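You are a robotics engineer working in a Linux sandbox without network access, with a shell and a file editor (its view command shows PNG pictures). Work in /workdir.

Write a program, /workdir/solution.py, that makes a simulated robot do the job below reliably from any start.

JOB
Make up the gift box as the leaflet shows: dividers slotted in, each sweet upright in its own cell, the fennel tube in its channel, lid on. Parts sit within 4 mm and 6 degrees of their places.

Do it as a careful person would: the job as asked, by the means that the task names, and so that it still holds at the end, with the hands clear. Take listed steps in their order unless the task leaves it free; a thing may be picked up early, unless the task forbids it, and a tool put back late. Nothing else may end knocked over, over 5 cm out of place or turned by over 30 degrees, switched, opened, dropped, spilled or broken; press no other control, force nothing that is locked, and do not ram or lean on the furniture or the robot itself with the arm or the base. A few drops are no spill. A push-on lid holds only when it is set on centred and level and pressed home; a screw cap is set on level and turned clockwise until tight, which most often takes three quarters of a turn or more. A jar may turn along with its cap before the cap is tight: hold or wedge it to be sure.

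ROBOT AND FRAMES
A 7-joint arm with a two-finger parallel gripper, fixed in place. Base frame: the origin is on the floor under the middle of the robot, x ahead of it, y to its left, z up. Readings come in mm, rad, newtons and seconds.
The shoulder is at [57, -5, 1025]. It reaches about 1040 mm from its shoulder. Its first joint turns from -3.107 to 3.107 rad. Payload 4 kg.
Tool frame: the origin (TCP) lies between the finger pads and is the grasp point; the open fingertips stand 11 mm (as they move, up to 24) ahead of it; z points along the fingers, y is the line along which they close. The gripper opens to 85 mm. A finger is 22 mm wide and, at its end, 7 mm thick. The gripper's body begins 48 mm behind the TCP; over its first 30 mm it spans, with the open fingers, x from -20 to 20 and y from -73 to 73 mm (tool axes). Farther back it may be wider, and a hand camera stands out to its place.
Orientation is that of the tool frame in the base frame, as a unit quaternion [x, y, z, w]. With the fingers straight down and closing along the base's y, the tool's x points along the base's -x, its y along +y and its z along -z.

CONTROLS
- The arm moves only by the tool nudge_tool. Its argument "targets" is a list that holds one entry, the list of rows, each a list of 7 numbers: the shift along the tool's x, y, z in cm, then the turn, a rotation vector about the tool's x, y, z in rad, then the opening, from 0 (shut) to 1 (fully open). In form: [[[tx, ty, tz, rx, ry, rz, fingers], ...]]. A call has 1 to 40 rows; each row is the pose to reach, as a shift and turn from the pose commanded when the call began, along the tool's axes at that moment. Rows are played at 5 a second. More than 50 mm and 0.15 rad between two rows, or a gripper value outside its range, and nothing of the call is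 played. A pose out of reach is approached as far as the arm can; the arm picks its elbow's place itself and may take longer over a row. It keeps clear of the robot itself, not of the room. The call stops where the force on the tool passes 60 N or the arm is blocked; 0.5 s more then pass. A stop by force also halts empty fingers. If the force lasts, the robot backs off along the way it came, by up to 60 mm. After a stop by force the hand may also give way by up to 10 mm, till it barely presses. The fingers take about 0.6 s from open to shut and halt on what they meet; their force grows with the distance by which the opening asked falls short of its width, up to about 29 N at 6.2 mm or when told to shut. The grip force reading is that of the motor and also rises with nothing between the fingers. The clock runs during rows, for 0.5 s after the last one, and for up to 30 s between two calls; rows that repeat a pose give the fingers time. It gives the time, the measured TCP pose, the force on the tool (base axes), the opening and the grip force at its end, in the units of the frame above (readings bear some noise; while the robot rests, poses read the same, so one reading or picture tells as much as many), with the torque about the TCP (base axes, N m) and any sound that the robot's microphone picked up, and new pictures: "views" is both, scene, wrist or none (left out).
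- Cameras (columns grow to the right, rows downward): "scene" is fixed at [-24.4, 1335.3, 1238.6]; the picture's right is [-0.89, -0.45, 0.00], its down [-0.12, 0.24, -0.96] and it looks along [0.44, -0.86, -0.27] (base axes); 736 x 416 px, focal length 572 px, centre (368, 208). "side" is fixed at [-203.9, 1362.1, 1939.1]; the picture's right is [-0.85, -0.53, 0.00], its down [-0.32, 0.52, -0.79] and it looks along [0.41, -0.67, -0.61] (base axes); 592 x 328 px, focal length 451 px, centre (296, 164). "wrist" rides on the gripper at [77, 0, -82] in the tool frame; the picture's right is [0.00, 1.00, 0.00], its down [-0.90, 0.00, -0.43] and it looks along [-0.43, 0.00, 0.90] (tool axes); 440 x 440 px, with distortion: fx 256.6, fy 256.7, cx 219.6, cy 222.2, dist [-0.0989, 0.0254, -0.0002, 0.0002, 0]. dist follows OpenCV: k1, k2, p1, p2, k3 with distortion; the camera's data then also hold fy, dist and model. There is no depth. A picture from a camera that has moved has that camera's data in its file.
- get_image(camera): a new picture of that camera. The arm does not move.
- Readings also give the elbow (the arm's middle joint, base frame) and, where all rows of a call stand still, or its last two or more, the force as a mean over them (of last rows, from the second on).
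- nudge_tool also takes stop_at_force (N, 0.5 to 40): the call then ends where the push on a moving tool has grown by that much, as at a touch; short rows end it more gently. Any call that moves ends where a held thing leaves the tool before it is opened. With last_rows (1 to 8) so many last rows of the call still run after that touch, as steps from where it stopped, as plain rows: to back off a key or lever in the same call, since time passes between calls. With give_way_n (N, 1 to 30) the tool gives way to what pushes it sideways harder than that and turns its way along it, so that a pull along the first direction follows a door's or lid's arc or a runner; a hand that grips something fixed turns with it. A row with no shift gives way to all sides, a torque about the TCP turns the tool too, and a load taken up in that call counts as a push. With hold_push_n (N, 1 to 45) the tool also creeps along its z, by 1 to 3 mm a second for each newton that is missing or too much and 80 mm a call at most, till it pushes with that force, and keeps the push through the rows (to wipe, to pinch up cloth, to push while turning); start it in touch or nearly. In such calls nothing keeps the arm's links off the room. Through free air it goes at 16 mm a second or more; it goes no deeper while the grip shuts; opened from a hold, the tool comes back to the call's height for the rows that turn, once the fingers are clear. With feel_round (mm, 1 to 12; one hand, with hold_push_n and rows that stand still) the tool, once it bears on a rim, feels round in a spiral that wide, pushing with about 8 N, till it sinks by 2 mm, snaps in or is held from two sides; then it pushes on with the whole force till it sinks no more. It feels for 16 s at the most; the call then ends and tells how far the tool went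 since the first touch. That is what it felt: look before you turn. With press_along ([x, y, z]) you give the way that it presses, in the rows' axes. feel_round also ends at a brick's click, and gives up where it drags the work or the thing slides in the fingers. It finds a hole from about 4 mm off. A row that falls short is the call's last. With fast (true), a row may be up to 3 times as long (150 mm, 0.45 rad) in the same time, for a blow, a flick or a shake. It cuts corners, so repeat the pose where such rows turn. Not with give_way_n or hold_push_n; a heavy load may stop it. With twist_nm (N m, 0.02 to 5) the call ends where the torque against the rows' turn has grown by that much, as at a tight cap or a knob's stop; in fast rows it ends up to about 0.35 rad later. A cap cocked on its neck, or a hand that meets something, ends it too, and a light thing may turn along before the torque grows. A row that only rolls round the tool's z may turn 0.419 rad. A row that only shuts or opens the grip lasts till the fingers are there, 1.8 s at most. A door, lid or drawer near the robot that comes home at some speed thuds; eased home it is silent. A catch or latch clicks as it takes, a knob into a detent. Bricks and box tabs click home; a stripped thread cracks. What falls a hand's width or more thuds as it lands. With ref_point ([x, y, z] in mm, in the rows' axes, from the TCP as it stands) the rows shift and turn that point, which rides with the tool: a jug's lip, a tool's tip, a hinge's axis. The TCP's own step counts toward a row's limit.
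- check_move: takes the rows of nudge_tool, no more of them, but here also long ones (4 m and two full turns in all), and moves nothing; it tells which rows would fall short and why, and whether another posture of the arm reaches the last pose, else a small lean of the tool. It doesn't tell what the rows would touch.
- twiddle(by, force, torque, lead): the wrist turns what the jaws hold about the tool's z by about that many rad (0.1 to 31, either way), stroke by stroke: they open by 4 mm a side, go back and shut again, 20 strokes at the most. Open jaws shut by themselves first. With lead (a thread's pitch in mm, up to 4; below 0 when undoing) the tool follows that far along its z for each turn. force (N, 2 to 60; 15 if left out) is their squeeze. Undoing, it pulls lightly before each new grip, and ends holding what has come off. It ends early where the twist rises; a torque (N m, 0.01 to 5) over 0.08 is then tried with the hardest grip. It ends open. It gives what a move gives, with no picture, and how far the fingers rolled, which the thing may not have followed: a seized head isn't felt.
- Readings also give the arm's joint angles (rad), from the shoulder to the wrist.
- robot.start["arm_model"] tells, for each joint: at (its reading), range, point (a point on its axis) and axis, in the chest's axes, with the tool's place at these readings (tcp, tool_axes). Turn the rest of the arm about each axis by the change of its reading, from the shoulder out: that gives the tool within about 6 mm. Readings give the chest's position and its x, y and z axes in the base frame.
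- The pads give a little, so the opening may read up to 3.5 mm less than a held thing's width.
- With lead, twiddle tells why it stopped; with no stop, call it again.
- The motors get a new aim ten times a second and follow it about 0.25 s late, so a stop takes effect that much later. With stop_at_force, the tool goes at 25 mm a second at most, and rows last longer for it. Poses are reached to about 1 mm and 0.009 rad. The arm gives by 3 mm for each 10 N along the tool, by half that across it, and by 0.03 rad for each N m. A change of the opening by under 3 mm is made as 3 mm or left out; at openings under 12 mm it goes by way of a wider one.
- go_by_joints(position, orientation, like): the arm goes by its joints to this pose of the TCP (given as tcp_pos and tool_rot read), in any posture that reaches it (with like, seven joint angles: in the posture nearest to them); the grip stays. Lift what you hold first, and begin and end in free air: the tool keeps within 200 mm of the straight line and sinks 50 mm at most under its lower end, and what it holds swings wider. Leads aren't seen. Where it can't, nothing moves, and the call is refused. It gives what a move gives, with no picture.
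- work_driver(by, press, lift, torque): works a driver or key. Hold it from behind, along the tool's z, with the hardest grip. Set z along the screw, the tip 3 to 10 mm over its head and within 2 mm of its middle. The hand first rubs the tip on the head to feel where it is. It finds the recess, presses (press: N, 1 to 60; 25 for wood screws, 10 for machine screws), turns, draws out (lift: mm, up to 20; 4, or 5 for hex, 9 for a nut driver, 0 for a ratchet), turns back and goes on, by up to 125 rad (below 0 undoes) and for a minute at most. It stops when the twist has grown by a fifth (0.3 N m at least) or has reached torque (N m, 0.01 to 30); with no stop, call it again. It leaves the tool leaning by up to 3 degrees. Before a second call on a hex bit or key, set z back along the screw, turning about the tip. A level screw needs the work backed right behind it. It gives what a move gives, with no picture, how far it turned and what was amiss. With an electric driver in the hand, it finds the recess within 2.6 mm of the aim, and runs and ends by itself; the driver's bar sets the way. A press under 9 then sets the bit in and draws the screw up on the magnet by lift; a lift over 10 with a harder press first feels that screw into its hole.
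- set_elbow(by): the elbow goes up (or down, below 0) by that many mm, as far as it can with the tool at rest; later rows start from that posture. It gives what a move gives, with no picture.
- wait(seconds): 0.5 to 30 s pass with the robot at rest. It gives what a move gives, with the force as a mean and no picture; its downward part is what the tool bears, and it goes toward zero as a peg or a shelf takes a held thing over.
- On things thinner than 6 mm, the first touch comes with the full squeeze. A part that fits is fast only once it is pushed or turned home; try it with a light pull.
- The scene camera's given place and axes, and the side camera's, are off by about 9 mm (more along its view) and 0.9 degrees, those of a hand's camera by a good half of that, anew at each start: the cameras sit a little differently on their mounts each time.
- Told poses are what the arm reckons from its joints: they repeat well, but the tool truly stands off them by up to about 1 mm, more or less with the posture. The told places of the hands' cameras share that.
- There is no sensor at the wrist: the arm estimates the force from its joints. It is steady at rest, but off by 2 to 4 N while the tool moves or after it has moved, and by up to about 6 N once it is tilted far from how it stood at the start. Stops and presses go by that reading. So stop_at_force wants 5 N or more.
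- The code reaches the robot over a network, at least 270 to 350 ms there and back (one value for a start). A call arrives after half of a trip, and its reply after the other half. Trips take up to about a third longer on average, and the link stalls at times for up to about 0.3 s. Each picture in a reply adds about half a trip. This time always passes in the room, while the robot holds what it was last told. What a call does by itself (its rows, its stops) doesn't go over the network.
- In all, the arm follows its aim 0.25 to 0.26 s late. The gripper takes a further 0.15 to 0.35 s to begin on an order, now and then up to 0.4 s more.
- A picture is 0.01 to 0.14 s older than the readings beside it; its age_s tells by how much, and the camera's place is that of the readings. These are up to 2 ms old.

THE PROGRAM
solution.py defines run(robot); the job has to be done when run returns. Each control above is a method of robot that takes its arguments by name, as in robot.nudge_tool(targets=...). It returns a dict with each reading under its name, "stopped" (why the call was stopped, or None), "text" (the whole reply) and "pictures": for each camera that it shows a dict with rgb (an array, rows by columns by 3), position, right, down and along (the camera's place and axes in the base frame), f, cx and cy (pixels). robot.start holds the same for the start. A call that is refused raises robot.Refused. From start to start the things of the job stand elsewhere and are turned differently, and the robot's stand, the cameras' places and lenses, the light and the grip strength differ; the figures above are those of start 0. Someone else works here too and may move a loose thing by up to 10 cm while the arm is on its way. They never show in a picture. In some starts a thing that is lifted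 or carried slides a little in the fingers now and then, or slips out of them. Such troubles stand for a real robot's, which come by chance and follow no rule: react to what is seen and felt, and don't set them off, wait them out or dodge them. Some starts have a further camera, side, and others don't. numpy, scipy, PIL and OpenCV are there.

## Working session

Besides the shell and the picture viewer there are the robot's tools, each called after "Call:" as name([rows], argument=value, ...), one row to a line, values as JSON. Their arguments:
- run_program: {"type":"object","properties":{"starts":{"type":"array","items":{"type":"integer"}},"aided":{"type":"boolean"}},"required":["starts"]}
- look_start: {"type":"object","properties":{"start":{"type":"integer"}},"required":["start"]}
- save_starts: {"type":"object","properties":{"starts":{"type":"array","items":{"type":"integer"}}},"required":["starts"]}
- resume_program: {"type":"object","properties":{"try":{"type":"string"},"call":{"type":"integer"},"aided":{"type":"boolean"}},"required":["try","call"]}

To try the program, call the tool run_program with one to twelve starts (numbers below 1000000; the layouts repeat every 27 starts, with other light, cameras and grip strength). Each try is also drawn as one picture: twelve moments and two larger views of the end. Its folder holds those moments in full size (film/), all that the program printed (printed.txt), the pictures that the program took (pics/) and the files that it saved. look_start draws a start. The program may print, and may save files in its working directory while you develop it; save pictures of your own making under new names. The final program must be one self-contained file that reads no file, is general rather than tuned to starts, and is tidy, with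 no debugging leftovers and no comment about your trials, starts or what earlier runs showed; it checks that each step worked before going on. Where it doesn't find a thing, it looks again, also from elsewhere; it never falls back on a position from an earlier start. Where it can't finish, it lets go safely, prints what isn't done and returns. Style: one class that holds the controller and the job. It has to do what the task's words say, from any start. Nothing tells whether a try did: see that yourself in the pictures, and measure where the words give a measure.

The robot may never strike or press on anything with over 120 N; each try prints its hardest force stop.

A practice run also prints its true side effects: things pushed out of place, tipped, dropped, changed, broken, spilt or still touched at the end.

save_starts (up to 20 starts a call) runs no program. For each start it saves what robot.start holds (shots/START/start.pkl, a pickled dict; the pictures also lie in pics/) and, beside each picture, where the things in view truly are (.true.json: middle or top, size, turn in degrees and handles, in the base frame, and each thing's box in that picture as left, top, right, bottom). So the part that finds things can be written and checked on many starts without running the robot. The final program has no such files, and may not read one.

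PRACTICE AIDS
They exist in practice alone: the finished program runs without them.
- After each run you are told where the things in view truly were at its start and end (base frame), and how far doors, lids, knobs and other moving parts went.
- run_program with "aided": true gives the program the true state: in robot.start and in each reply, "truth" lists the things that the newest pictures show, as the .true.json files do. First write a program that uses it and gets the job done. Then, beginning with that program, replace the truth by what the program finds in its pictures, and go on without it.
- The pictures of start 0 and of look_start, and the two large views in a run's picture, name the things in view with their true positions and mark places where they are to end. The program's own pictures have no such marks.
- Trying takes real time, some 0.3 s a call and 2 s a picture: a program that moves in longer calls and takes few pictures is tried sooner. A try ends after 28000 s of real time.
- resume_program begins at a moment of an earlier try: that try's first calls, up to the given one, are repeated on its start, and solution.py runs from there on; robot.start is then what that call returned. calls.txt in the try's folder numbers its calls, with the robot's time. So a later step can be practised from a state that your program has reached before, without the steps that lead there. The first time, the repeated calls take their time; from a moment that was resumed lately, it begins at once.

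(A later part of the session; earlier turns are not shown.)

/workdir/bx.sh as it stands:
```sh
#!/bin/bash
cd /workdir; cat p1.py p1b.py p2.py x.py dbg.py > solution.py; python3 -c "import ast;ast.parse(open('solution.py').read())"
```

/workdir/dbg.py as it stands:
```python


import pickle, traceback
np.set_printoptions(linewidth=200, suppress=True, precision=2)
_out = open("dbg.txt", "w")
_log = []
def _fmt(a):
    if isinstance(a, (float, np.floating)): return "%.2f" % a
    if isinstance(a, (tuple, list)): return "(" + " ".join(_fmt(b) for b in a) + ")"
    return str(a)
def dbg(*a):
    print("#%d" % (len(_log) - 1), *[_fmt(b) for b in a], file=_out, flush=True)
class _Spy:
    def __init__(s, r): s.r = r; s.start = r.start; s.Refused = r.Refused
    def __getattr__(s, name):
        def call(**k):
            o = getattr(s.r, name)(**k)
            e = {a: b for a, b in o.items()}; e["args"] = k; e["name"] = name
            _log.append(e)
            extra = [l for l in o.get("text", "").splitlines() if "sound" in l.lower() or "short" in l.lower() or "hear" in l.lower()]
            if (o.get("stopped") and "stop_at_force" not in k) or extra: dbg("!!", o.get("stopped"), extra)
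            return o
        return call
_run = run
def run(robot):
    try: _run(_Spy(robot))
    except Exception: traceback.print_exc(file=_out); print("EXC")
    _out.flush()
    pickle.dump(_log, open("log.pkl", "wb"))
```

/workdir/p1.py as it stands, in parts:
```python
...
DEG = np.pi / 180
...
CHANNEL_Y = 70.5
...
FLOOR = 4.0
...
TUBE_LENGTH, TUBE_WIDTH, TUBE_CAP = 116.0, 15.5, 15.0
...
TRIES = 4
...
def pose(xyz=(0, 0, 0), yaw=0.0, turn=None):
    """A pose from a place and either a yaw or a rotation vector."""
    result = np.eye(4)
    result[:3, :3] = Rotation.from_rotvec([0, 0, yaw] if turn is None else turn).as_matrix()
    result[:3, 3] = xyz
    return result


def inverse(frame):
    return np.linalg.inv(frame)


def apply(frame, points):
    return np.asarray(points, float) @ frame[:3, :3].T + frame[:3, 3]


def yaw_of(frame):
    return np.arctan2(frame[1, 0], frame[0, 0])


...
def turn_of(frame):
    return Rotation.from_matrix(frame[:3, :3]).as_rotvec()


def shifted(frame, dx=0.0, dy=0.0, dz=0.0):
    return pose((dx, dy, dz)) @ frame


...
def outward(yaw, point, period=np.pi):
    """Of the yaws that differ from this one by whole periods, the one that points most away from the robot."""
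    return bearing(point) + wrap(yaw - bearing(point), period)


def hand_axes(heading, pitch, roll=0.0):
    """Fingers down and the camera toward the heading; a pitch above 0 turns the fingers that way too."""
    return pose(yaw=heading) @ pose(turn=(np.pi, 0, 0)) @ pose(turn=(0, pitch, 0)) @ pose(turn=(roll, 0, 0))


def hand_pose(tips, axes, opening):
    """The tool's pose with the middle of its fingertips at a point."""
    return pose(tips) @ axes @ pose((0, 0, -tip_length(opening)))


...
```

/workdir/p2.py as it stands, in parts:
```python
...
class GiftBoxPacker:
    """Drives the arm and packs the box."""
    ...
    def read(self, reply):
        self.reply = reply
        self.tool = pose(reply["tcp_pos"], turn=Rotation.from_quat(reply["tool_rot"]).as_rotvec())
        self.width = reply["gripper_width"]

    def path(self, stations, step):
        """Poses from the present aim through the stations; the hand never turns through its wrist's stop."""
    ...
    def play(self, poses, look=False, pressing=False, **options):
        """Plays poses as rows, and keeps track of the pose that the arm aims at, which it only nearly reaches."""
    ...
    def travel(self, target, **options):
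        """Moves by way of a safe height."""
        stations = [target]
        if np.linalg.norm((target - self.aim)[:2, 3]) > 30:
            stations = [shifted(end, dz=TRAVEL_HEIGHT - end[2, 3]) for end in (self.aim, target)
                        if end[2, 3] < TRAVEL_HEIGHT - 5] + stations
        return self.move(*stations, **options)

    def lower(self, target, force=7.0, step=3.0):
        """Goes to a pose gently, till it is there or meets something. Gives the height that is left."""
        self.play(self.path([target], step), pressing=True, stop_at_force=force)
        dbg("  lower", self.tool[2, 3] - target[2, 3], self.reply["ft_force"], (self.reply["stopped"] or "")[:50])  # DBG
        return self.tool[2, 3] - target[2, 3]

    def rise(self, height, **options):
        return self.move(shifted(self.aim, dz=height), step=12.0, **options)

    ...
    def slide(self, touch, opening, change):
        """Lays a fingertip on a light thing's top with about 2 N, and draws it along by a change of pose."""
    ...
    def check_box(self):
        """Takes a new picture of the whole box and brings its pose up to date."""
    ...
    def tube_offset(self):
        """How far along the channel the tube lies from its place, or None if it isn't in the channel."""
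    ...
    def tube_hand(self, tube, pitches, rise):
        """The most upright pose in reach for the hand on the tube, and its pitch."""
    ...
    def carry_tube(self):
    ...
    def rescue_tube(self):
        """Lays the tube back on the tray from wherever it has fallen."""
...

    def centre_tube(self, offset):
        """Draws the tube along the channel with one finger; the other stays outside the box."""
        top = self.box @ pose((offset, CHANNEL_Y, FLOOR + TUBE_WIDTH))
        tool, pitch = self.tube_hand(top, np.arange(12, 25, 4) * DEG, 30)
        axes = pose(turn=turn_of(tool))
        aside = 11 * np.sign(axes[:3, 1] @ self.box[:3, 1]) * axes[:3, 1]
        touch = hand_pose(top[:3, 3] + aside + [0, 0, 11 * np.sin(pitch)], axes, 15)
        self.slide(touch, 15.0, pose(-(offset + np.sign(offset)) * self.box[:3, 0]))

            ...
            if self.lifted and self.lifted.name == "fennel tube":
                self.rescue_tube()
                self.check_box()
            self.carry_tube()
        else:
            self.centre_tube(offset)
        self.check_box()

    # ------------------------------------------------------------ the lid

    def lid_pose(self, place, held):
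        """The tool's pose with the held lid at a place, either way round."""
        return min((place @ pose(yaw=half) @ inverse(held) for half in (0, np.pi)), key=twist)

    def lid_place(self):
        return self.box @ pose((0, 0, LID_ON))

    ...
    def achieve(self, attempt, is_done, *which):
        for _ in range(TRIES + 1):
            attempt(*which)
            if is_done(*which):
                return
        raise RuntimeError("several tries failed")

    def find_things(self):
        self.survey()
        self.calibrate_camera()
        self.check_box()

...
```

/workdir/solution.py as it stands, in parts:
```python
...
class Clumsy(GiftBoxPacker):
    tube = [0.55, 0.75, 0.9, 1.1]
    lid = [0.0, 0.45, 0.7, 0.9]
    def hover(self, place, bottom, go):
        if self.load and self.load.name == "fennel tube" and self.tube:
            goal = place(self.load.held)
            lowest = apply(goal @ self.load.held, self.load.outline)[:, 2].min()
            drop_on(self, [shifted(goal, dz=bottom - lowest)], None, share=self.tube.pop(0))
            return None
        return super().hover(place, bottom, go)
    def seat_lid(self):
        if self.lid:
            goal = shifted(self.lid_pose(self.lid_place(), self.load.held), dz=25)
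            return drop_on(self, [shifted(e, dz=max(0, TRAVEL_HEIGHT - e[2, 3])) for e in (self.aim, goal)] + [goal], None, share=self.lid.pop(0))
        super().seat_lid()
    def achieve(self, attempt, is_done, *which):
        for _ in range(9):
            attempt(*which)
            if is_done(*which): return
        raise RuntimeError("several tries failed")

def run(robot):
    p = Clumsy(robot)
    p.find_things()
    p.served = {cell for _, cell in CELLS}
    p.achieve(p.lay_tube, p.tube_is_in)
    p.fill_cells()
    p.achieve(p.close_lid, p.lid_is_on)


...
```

```bash
cd /workdir && tail -2 runs/036_start21/calls.txt; grep -h -A6 "slide" runs/0[12]*/dbg.txt | cut -c1-150 | grep -v "box\|lower" | head -24
cp x.py x_tube.py; cat > x.py <<'E'
def run(robot):
    p = GiftBoxPacker(robot)
    p.find_things()
    for side, roll, push in ((8.0, 0, 0), (8.0, 8, 0), (8.0, -8, 0), (11, 0, 6), (8, 0, 6)):
        offset = p.tube_offset()
        dbg("OFFSET", offset, "next", side, roll, push)
        top = p.box @ pose((offset, CHANNEL_Y, FLOOR + TUBE_WIDTH))
        tool, pitch = p.tube_hand(top, np.arange(12, 25, 4) * DEG, 30)
        sign = np.sign(tool[:3, 1] @ p.box[:3, 1])
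        axes = pose(turn=roll * DEG * p.box[:3, 0]) @ pose(turn=turn_of(tool))
        touch = hand_pose(top[:3, 3] + side * sign * axes[:3, 1] + [0, 0, 11 * np.sin(pitch)], axes, 15)
        change = pose(-8 * np.sign(offset) * p.box[:3, 0])
        if push:
            p.travel(shifted(touch, dz=25), opening=15.0)
            p.lower(shifted(touch, dz=-4), push, 1.0)
            p.play(p.path([change @ p.aim], 1.0), pressing=True)
            dbg("  force", p.reply["ft_force"])
            p.rise(25)
        else:
            p.slide(touch, 15.0, change)
        dbg("  tilt", (inverse(p.box) @ touch)[:3, 1:3].T)
    dbg("OFFSET", p.tube_offset())
E
./bx.sh
```

```text
411 1065.4 s nudge_tool
412 1069.8 s nudge_tool
#128   slide -1.90 (-0.20 -0.30 -0.30 -0.20 -0.60 -0.70 -0.80 -0.80 -0.70 1.60)
#130   sweet? pink (-69 -11) ([-0.76 -1.01] 0.00 0.96)
#130   sweet? pink (-69 -11) ([-0.76 -1.01] 0.00 0.96)
#130 CELL pink (-23 -57)
#130   sweet? pink (-23 -57) None
#131 find pink 0.00 [610.54 -85.  ] 0.00
--
#119   slide 2.30 (4.10 4.10 5.80)
#121   sweet? pink (-23 -57) ([-2.48  2.18] 0.00 1.00)
#128   slide 1.10 (4.20 4.90 6.40 6.50 8.30)
#130   sweet? pink (-23 -57) ([-0.81  1.87] 0.00 0.98)
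#130   sweet? pink (-23 -57) ([-0.81  1.87] 0.00 0.98)
#130 CELL laddu (-69 35)
#130   sweet? laddu (-69 35) None
#131 find laddu 0.95 [ 441.62 -153.9 ] 0.00
--
#448   slide -1.30 (0.00 -0.20 -0.20 -0.10 0.10 -0.20 -0.40 -0.40 1.70)
#450   sweet? peda (23 35) ([-0.35  1.22] 0.00 0.98)
#450   sweet? peda (23 35) ([-0.35  1.22] 0.00 0.98)
#450 CELL barfi (69 -57)
#450   sweet? barfi (69 -57) None
#451 find barfi 0.97 [536.11  40.17] 0.00
--
#490   slide -1.30 (0.40 0.30 0.20 0.20 0.30 -0.10 -0.20 0.20 2.30)
```

Call:
resume_program(try="036_start21", call=412, aided=false)

```text
start 21: the program ran to its end; ended at 1238 s after 64 calls; force stops 0; side effects: none; picture: runs/037_start21/film.png
truly, at the start (base frame, mm): open gift box middle [595.0, 83.0, 777.0], turned -42.0 degrees; long divider middle [629.0, 355.0, 778.0], turned 3.0 degrees; long divider middle [630.0, 330.0, 778.0], turned 3.0 degrees; short divider middle [631.0, 305.0, 778.0], turned 3.0 degrees; short divider middle [632.0, 280.0, 778.0], turned 3.0 degrees; short divider middle [634.0, 255.0, 778.0], turned 3.0 degrees; gift box lid middle [623.0, 478.0, 786.0], turned -87.0 degrees; orange laddu middle [507.0, -122.0, 778.0], turned -93.0 degrees; orange laddu middle [503.0, -186.0, 778.0], turned -93.0 degrees; orange laddu middle [499.0, -250.0, 778.0], turned -93.0 degrees; pistachio barfi middle [558.0, -125.0, 778.0], turned -93.0 degrees; pistachio barfi middle [555.0, -189.0, 778.0], turned -93.0 degrees; pistachio barfi middle [551.0, -253.0, 778.0], turned -93.0 degrees; brown peda middle [610.0, -128.0, 778.0], turned -93.0 degrees; brown peda middle [607.0, -192.0, 778.0], turned -93.0 degrees; brown peda middle [603.0, -256.0, 778.0], turned -93.0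 degrees
truly, at the end (base frame, mm): open gift box middle [595.0, 83.0, 777.0], turned -41.0 degrees; long divider middle [603.0, 92.0, 774.0], turned -41.0 degrees; long divider middle [573.0, 57.0, 774.0], turned -41.0 degrees; short divider middle [553.0, 105.0, 774.0], turned 49.0 degrees; short divider middle [588.0, 74.0, 774.0], turned 49.0 degrees; short divider middle [622.0, 44.0, 774.0], turned 49.0 degrees; gift box lid middle [623.0, 477.0, 786.0], turned -87.0 degrees; orange laddu middle [575.0, 25.0, 778.0], turned -34.0 degrees; orange laddu middle [571.0, 89.0, 778.0], turned -22.0 degrees; orange laddu middle [566.0, 156.0, 778.0], turned -101.0 degrees; pistachio barfi middle [610.0, -5.0, 778.0], turned -131.0 degrees; pistachio barfi middle [605.0, 60.0, 778.0], turned -41.0 degrees; pistachio barfi middle [601.0, 125.0, 778.0], turned -41.0 degrees; brown peda middle [638.0, 28.0, 778.0], turned -119.0 degrees; brown peda middle [508.0, 83.0, 778.0], turned -28.0 degrees; brown peda middle [635.0, 97.0, 778.0], turned -25.0 degrees
```

```bash
cd /workdir && grep "OFFSET\|slide\|force\|tilt\|Error" -A0 --no-group-separator runs/037_start21/dbg.txt | cut -c1-170
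```

```text
#15 OFFSET 18.00 next 8.00 0 0
#26   slide (-3.10 -2.50 -2.90 -2.80 -2.20 -2.00 -1.40 0.50)
#27   tilt [[ 0.   -1.   -0.  ]
#28 OFFSET 18.00 next 8.00 8 0
#38   slide (-2.60 -0.10 -0.10 -2.00 -1.20 -1.20 1.90)
#39   tilt [[ 0.   -0.99 -0.14]
#40 OFFSET 17.20 next 8.00 -8 0
#51   slide (-2.50 0.00 1.30 1.30 -0.70 0.10 0.20 2.00)
#52   tilt [[ 0.   -0.99  0.14]
#53 OFFSET 16.60 next 11 0 6
#55   lower 4.38 (1.60 0.70 -0.50) stopped in row 30: the force on the tool changed b
#56   force (1.50 1.20 -2.20)
#57   tilt [[ 0.   -1.   -0.  ]
#58 OFFSET 16.40 next 8 0 6
#60   lower 4.18 (0.20 0.80 1.00) stopped in row 30: the force on the tool changed b
#61   force (1.80 -0.30 -2.30)
#62   tilt [[ 0.   -1.   -0.  ]
#63 OFFSET 15.60
```

```bash
cd /workdir && cat > x.py <<'E'
def run(robot):
    p = GiftBoxPacker(robot)
    p.find_things()
    def touch_at(along, pitch):
        top = p.box @ pose((along, CHANNEL_Y, FLOOR + TUBE_WIDTH))
        tool, pitch = p.tube_hand(top, [pitch], 30)
        sign = np.sign(tool[:3, 1] @ p.box[:3, 1])
        axes = pose(turn=turn_of(tool))
        return hand_pose(top[:3, 3] + 11 * sign * axes[:3, 1] + [0, 0, 11 * abs(np.sin(pitch))], axes, 15)
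    offset = p.tube_offset()
    dbg("OFFSET", offset)
    for along in (-42, -10):
        p.slide(touch_at(offset + along, 12 * DEG), 15.0, pose())
    touch = touch_at(offset - 10, 12 * DEG)
    p.travel(shifted(touch, dz=25), opening=15.0)
    p.lower(shifted(touch, dz=2), 5.0)
    p.play([shifted(touch, dz=-2)] * 5, pressing=True)
    for k in range(10):
        p.play(p.path([pose(-4 * p.box[:3, 0]) @ p.aim], 1.0) , pressing=True)
        dbg("  force", (inverse(p.box) @ p.tool)[:3, 3], p.box[:3, :3].T @ p.reply["ft_force"])
    p.rise(25)
    dbg("OFFSET", p.tube_offset())
E
./bx.sh
```

```text
(no output)
```

Call:
resume_program(try="036_start21", call=412, aided=true)

```text
start 21: the program ran to its end; ended at 1204 s after 56 calls; force stops 0; side effects: none; picture: runs/038_start21/film.png
truly, at the start (base frame, mm): open gift box middle [595.0, 83.0, 777.0], turned -42.0 degrees; long divider middle [629.0, 355.0, 778.0], turned 3.0 degrees; long divider middle [630.0, 330.0, 778.0], turned 3.0 degrees; short divider middle [631.0, 305.0, 778.0], turned 3.0 degrees; short divider middle [632.0, 280.0, 778.0], turned 3.0 degrees; short divider middle [634.0, 255.0, 778.0], turned 3.0 degrees; gift box lid middle [623.0, 478.0, 786.0], turned -87.0 degrees; orange laddu middle [507.0, -122.0, 778.0], turned -93.0 degrees; orange laddu middle [503.0, -186.0, 778.0], turned -93.0 degrees; orange laddu middle [499.0, -250.0, 778.0], turned -93.0 degrees; pistachio barfi middle [558.0, -125.0, 778.0], turned -93.0 degrees; pistachio barfi middle [555.0, -189.0, 778.0], turned -93.0 degrees; pistachio barfi middle [551.0, -253.0, 778.0], turned -93.0 degrees; brown peda middle [610.0, -128.0, 778.0], turned -93.0 degrees; brown peda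 middle [607.0, -192.0, 778.0], turned -93.0 degrees; brown peda middle [603.0, -256.0, 778.0], turned -93.0 degrees
truly, at the end (base frame, mm): open gift box middle [595.0, 83.0, 777.0], turned -41.0 degrees; long divider middle [603.0, 92.0, 774.0], turned -41.0 degrees; long divider middle [572.0, 58.0, 774.0], turned -41.0 degrees; short divider middle [552.0, 105.0, 774.0], turned 49.0 degrees; short divider middle [588.0, 75.0, 774.0], turned 49.0 degrees; short divider middle [622.0, 45.0, 774.0], turned 49.0 degrees; gift box lid middle [623.0, 477.0, 786.0], turned -87.0 degrees; orange laddu middle [574.0, 25.0, 778.0], turned -34.0 degrees; orange laddu middle [571.0, 90.0, 778.0], turned -22.0 degrees; orange laddu middle [565.0, 156.0, 778.0], turned -101.0 degrees; pistachio barfi middle [610.0, -4.0, 778.0], turned -131.0 degrees; pistachio barfi middle [605.0, 60.0, 778.0], turned -41.0 degrees; pistachio barfi middle [600.0, 125.0, 778.0], turned -41.0 degrees; brown peda middle [638.0, 28.0, 778.0], turned -118.0 degrees; brown peda middle [507.0, 83.0, 778.0], turned -27.0 degrees; brown peda middle [635.0, 98.0, 778.0], turned -25.0 degrees
```

```bash
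cd /workdir && grep "OFFSET\|slide\|force\|tilt\|Error" -A0 --no-group-separator runs/038_start21/dbg.txt | cut -c1-170
```

```text
#15 OFFSET 18.20
#26   slide (-2.10 -2.10 -2.20 -1.60 -1.50 -1.60 -0.90 0.50)
#39   slide (-0.80 -1.00 -1.00 -1.70 -2.80 -2.90 -1.10 -0.90 1.20)
#44   force [ 1.06 81.52 46.1 ] [ 1.18 -0.43  2.9 ]
#45   force [-3.27 81.44 46.1 ] [1.73 0.46 3.4 ]
#46   force [-7.29 81.63 46.  ] [ 0.09 -1.92  1.8 ]
#47   force [-10.97  81.72  46.  ] [ 1.87 -0.62  4.8 ]
#48   force [-14.98  82.19  45.8 ] [ 1.88 -0.48  2.4 ]
#49   force [-19.25  81.9   46.1 ] [1.81 0.66 1.1 ]
#50   force [-22.64  82.12  46.  ] [2.75 0.82 3.2 ]
#51   force [-26.6   82.23  46.  ] [3.36 0.42 2.9 ]
#52   force [-31.41  82.4   46.8 ] [0.64 1.09 5.  ]
#53   force [-37.3   82.28  45.6 ] [0.76 0.8  4.3 ]
#55 OFFSET 15.80
```

```bash
cd /workdir && cat > x.py <<'E'
def run(robot):
    p = GiftBoxPacker(robot)
    p.find_things()
    def touch_at(along, pitch):
        top = p.box @ pose((along, CHANNEL_Y, FLOOR + TUBE_WIDTH))
        tool, pitch = p.tube_hand(top, [pitch], 30)
        sign = np.sign(tool[:3, 1] @ p.box[:3, 1])
        axes = pose(turn=turn_of(tool))
        return hand_pose(top[:3, 3] + 11 * sign * axes[:3, 1] + [0, 0, 11 * abs(np.sin(pitch))], axes, 15)
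    for pitch in (12, 12, 3, 3):
        offset = p.tube_offset()
        dbg("OFFSET", offset, pitch)
        if abs(offset) < 3: break
        p.slide(touch_at(offset - 30, pitch * DEG), 15.0, pose(-(offset + 9) * p.box[:3, 0]))
        p.check_box()
    dbg("OFFSET", p.tube_offset())
E
./bx.sh
```

```text
(no output)
```

Call:
resume_program(try="036_start21", call=412, aided=true)

```text
start 21: the program ran to its end; ended at 1258 s after 67 calls; force stops 0; side effects: none; picture: runs/039_start21/film.png
truly, at the start (base frame, mm): open gift box middle [595.0, 83.0, 777.0], turned -42.0 degrees; long divider middle [629.0, 355.0, 778.0], turned 3.0 degrees; long divider middle [630.0, 330.0, 778.0], turned 3.0 degrees; short divider middle [631.0, 305.0, 778.0], turned 3.0 degrees; short divider middle [632.0, 280.0, 778.0], turned 3.0 degrees; short divider middle [634.0, 255.0, 778.0], turned 3.0 degrees; gift box lid middle [623.0, 478.0, 786.0], turned -87.0 degrees; orange laddu middle [507.0, -122.0, 778.0], turned -93.0 degrees; orange laddu middle [503.0, -186.0, 778.0], turned -93.0 degrees; orange laddu middle [499.0, -250.0, 778.0], turned -93.0 degrees; pistachio barfi middle [558.0, -125.0, 778.0], turned -93.0 degrees; pistachio barfi middle [555.0, -189.0, 778.0], turned -93.0 degrees; pistachio barfi middle [551.0, -253.0, 778.0], turned -93.0 degrees; brown peda middle [610.0, -128.0, 778.0], turned -93.0 degrees; brown peda middle [607.0, -192.0, 778.0], turned -93.0 degrees; brown peda middle [603.0, -256.0, 778.0], turned -93.0 degrees
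truly, at the end (base frame, mm): open gift box middle [595.0, 83.0, 777.0], turned -41.0 degrees; long divider middle [603.0, 92.0, 774.0], turned -41.0 degrees; long divider middle [572.0, 57.0, 774.0], turned -41.0 degrees; short divider middle [553.0, 105.0, 774.0], turned 49.0 degrees; short divider middle [588.0, 75.0, 774.0], turned 49.0 degrees; short divider middle [622.0, 44.0, 774.0], turned 49.0 degrees; gift box lid middle [623.0, 477.0, 786.0], turned -87.0 degrees; orange laddu middle [574.0, 25.0, 778.0], turned -34.0 degrees; orange laddu middle [571.0, 89.0, 778.0], turned -22.0 degrees; orange laddu middle [566.0, 156.0, 778.0], turned -101.0 degrees; pistachio barfi middle [610.0, -5.0, 778.0], turned -131.0 degrees; pistachio barfi middle [605.0, 60.0, 778.0], turned -41.0 degrees; pistachio barfi middle [601.0, 125.0, 778.0], turned -41.0 degrees; brown peda middle [638.0, 28.0, 778.0], turned -118.0 degrees; brown peda middle [508.0, 83.0, 778.0], turned -28.0 degrees; brown peda middle [635.0, 98.0, 778.0], turned -25.0 degrees
```

```bash
cd /workdir && grep "OFFSET\|slide\|force\|tilt\|Error" -A0 --no-group-separator runs/039_start21/dbg.txt | cut -c1-170
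```

```text
#11 OFFSET 18.20 12
#22   slide (-0.90 -2.00 0.30 0.20 -2.10 -2.10 -1.60 0.30)
#25 OFFSET 16.40 12
#33   slide (-1.50 -1.70 -1.20 -1.10 0.80)
#36 OFFSET 16.00 3
#47   slide (-2.70 -0.10 -0.20 -1.00 -1.10 -1.70 -0.20 0.90)
#50 OFFSET 13.20 3
#63   slide (-0.30 -0.40 -0.40 -0.80 -1.90 -1.90 -0.30 0.80 0.90 2.40)
#66 OFFSET 10.80
```

```bash
cd /workdir && python3 - <<'E'
s=open('p2.py').read()
old=s[s.index('    def centre_tube(self'):s.index('    # ------------------------------------------------------------ the lid')]
new='''    def centre_tube(self):
        """Draws the tube along the channel in strokes: one fingertip's edge takes it by the step at its cap."""
        for _ in range(TRIES):
            offset = self.tube_offset()
            if offset is None or abs(offset) < 2.5:
                return
            way = -np.sign(offset) * self.box[:3, 0]
            top = apply(self.box, (offset, CHANNEL_Y, FLOOR + TUBE_WIDTH)) + 30 * way
            axes = pose(turn=3 * DEG * np.cross((0, 0, 1), way)) @ hand_axes(outward(yaw_of(self.box), top), 0)
            self.slide(hand_pose(top + 11 * self.box[:3, 1], axes, 15), 15.0, pose((abs(offset) + 9) * way))
            self.check_box()

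    def lay_tube(self):
        if "fennel tube" in self.homes and self.tube_offset() is not None:
            self.centre_tube()
            return
        if self.lifted and self.lifted.name == "fennel tube":
            self.rescue_tube()
            self.check_box()
        self.carry_tube()
        self.check_box()

'''
open('p2.py','w').write(s.replace(old,new))
s=open('x_tube.py').read()
s=s.replace('tube = [0.55, 0.75, 0.9, 1.1]','tube = []').replace('    p.achieve(p.lay_tube','    p.homes["fennel tube"] = pose()\n    p.achieve(p.lay_tube')
open('x.py','w').write(s)
E
./bx.sh
```

```text
(no output)
```

Call:
resume_program(try="036_start21", call=412, aided=true)

```text
start 21: the program ran to its end; ended at 2031 s after 375 calls; force stops 0; side effects: none; picture: runs/040_start21/film.png
truly, at the start (base frame, mm): open gift box middle [595.0, 83.0, 777.0], turned -42.0 degrees; long divider middle [629.0, 355.0, 778.0], turned 3.0 degrees; long divider middle [630.0, 330.0, 778.0], turned 3.0 degrees; short divider middle [631.0, 305.0, 778.0], turned 3.0 degrees; short divider middle [632.0, 280.0, 778.0], turned 3.0 degrees; short divider middle [634.0, 255.0, 778.0], turned 3.0 degrees; gift box lid middle [623.0, 478.0, 786.0], turned -87.0 degrees; orange laddu middle [507.0, -122.0, 778.0], turned -93.0 degrees; orange laddu middle [503.0, -186.0, 778.0], turned -93.0 degrees; orange laddu middle [499.0, -250.0, 778.0], turned -93.0 degrees; pistachio barfi middle [558.0, -125.0, 778.0], turned -93.0 degrees; pistachio barfi middle [555.0, -189.0, 778.0], turned -93.0 degrees; pistachio barfi middle [551.0, -253.0, 778.0], turned -93.0 degrees; brown peda middle [610.0, -128.0, 778.0], turned -93.0 degrees; brown peda middle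 [607.0, -192.0, 778.0], turned -93.0 degrees; brown peda middle [603.0, -256.0, 778.0], turned -93.0 degrees
truly, at the end (base frame, mm): open gift box middle [594.0, 84.0, 777.0], turned -41.0 degrees; long divider middle [602.0, 93.0, 774.0], turned -41.0 degrees; long divider middle [572.0, 58.0, 774.0], turned -41.0 degrees; short divider middle [552.0, 106.0, 774.0], turned 49.0 degrees; short divider middle [587.0, 76.0, 774.0], turned 49.0 degrees; short divider middle [622.0, 45.0, 774.0], turned 49.0 degrees; gift box lid middle [595.0, 84.0, 797.0], turned -41.0 degrees; orange laddu middle [574.0, 26.0, 778.0], turned -34.0 degrees; orange laddu middle [570.0, 90.0, 778.0], turned -22.0 degrees; orange laddu middle [564.0, 157.0, 778.0], turned -101.0 degrees; pistachio barfi middle [610.0, -4.0, 778.0], turned -130.0 degrees; pistachio barfi middle [604.0, 61.0, 778.0], turned -41.0 degrees; pistachio barfi middle [599.0, 126.0, 778.0], turned -41.0 degrees; brown peda middle [637.0, 29.0, 778.0], turned -118.0 degrees; brown peda middle [507.0, 83.0, 778.0], turned -27.0 degrees; brown peda middle [632.0, 95.0, 778.0], turned -24.0 degrees
```

```bash
cd /workdir && grep -v "tube? None\|  box\|sweet?\|slide\|  grip" runs/040_start21/dbg.txt | cut -c1-150 | tail -70
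```

```text
#177   tube? [ 5.2  -0.22  0.  ] 101.40
#179   lower -0.63 (1.40 2.80 -1.20) 
#189   tube? [4.8  0.33 0.  ] 101.40
#191   lower -0.33 (1.90 0.80 -1.80) 
#202   tube? [ 4.4  -0.16  0.  ] 101.40
#204   lower -0.43 (1.80 1.10 -3.30) 
#215   tube? [ 4.   -0.18  0.  ] 101.40
#217   lower 17.37 (0.00 2.00 -3.40) stopped in row 3: the force on the tool changed by
#220   tube? [3.8  0.03 0.  ] 101.80
#221   tube? [ 4.  -0.1  0. ] 101.40
#222   tube? [ 3.8  -0.08  0.  ] 101.80
#224   lower 0.17 (1.60 -0.50 -1.40) 
#234   tube? [ 3.8 -0.3  0. ] 101.00
#236   lower -0.63 (-0.70 0.80 -1.90) 
#247   tube? [ 3.8  -0.26  0.  ] 101.80
#249   lower 0.27 (0.10 0.70 -2.20) 
#260   tube? [3.6 0.  0. ] 101.40
#262   lower 0.17 (0.70 0.40 -0.30) 
#273   tube? [ 3.2  -0.31  0.  ] 101.40
#275   lower -0.14 (1.00 -0.80 -1.30) 
#287 find lid 0.82 [623.   477.18] 93.00
#288 lid [623.33 477.64 786.48] [ 0.05  0.35 92.74]
#289   there ([-0.08 -0.    0.51] 84)
#290   lower -0.28 (-0.20 0.20 -1.10) 
#293 DROP lid 0 [623.73 477.74 836.48]
#295   lid? None
#296 find lid 0.80 [623.73 477.74] 93.00
#297 lid [624.1  477.84 786.34] [ 0.03  0.34 91.81]
#298   there ([-0.44  0.38  0.48] 85)
#299   lower -0.05 (-0.50 1.80 -0.10) 
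#302 DROP lid 8 [603.66 206.43 843.  ]
#304   lid? None
#305 find lid 0.88 [608.66 298.93] 114.00
#306 lid [606.86 293.38 801.05] [ -3.63   7.46 113.73]
#307   there ([-0.18  0.28  0.35] 88)
#308   lower 0.01 (-0.30 0.60 -0.40) 
#313   lower 0.11 (1.70 1.60 -1.60) 
#317   lid? None
#318 find lid 0.84 [623.33 477.64] 93.00
#319 lid [623.45 477.39 786.5 ] [ 0.01  0.34 92.91]
#320   there ([-0.08  0.22  0.22] 84)
#321   lower -0.01 (1.10 0.80 -2.10) 
#324 DROP lid 13 [594.46  83.92 842.82]
#326   lid? None
#327 find lid 0.82 [606.96 198.92] 126.00
#328 lid [603.5  189.43 805.86] [ -2.93  10.69 126.09]
#329   there ([0.01 0.2  0.13] 84)
#330   lower -0.44 (0.40 0.80 -0.90) 
#335   lower 0.10 (1.10 0.60 -1.70) 
#339   lid? None
#340 find lid 0.83 [623.33 477.64] 93.00
#341 lid [623.35 477.57 786.39] [ 0.02  0.34 92.72]
#342   there ([-0.32  0.22  0.72] 84)
#343   lower 0.10 (0.20 0.40 -1.50) 
#346 DROP lid 16 [594.42  84.05 821.61]
#348   lid? None
#349 find lid 0.87 [599.42 119.05] 135.00
#350 lid [597.34 117.16 810.99] [ -3.41  10.74 134.57]
#351   there ([-0.01  0.01  0.46] 82)
#352   lower 0.01 (0.60 0.30 0.70) 
#357   lower 0.36 (-0.10 3.10 -1.80) 
#361   lid? None
#362 find lid 0.82 [623.33 477.64] 93.00
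#363 lid [623.39 478.25 786.38] [-0.    0.36 92.75]
#364   there ([-0.18  0.21  0.58] 84)
#365   lower -0.99 (1.40 1.80 -1.00) 
#368   held ([-0.16  0.47  0.33] [-0.02 -0.2   0.27] 61) 34.80
#369   held ([0.06 0.08 0.01] [ 0.01  0.01 -0.01] 61) 34.80
#371   lower 6.93 (-3.50 0.60 11.00) 
#374   lid? ([0.49 0.88 0.15] [-0.19 -0.12  0.13] 109)
```

```bash
cd /workdir && grep "tube? \[\|slide" runs/040_start21/dbg.txt | awk '{ if ($2=="slide") printf " (%d)", NF-2; else printf " | %s %s",$3,$4}' | cut -c1-900; echo; grep "peda (23 35)" runs/040_start21/dbg.txt | cut -c1-80
```

```text
 | [18.4 -0.97 | [18.4 -1.07 (6) | [16.4 -0.68 (4) | [16.4 -1.15 (7) | [12.8 -0.46 (7) | [11.2 -0.29 | [11.2 -0.29 | [11.2 -0.29 (7) | [ 9.2 (6) | [ 9.6 (7) | [ 8.4 (7) | [7.6 0.05 | [7.6 0.02 | [7.6 0.01 (7) | [ 6.4 (8) | [ 5.6 (7) | [5.6 0.08 (6) | [ 5.2 | [5. 0.26 | [ 5.2 (6) | [4.8 0.33 (7) | [ 4.4 (7) | [ 4. (1) | [3.8 0.03 | [ 4. | [ 3.8 (6) | [ 3.8 (7) | [ 3.8 (7) | [3.6 0. (7) | [ 3.2 (8)

#273   sweet? peda (23 35) ([-2.05  2.98] 0.00 0.99)
#286   sweet? peda (23 35) ([-0.95 -1.35] 0.00 0.99)
#286   sweet? peda (23 35) ([-0.95 -1.35] 0.00 0.99)
#316   sweet? peda (23 35) ([-1.21 -1.05] 0.00 0.99)
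#316   sweet? peda (23 35) ([-1.21 -1.05] 0.00 0.99)
#338   sweet? peda (23 35) ([-0.95 -1.35] 0.00 0.99)
#338   sweet? peda (23 35) ([-0.95 -1.35] 0.00 0.99)
#360   sweet? peda (23 35) ([-0.95 -1.35] 0.00 0.99)
#360   sweet? peda (23 35) ([-0.95 -1.35] 0.00 0.99)
```

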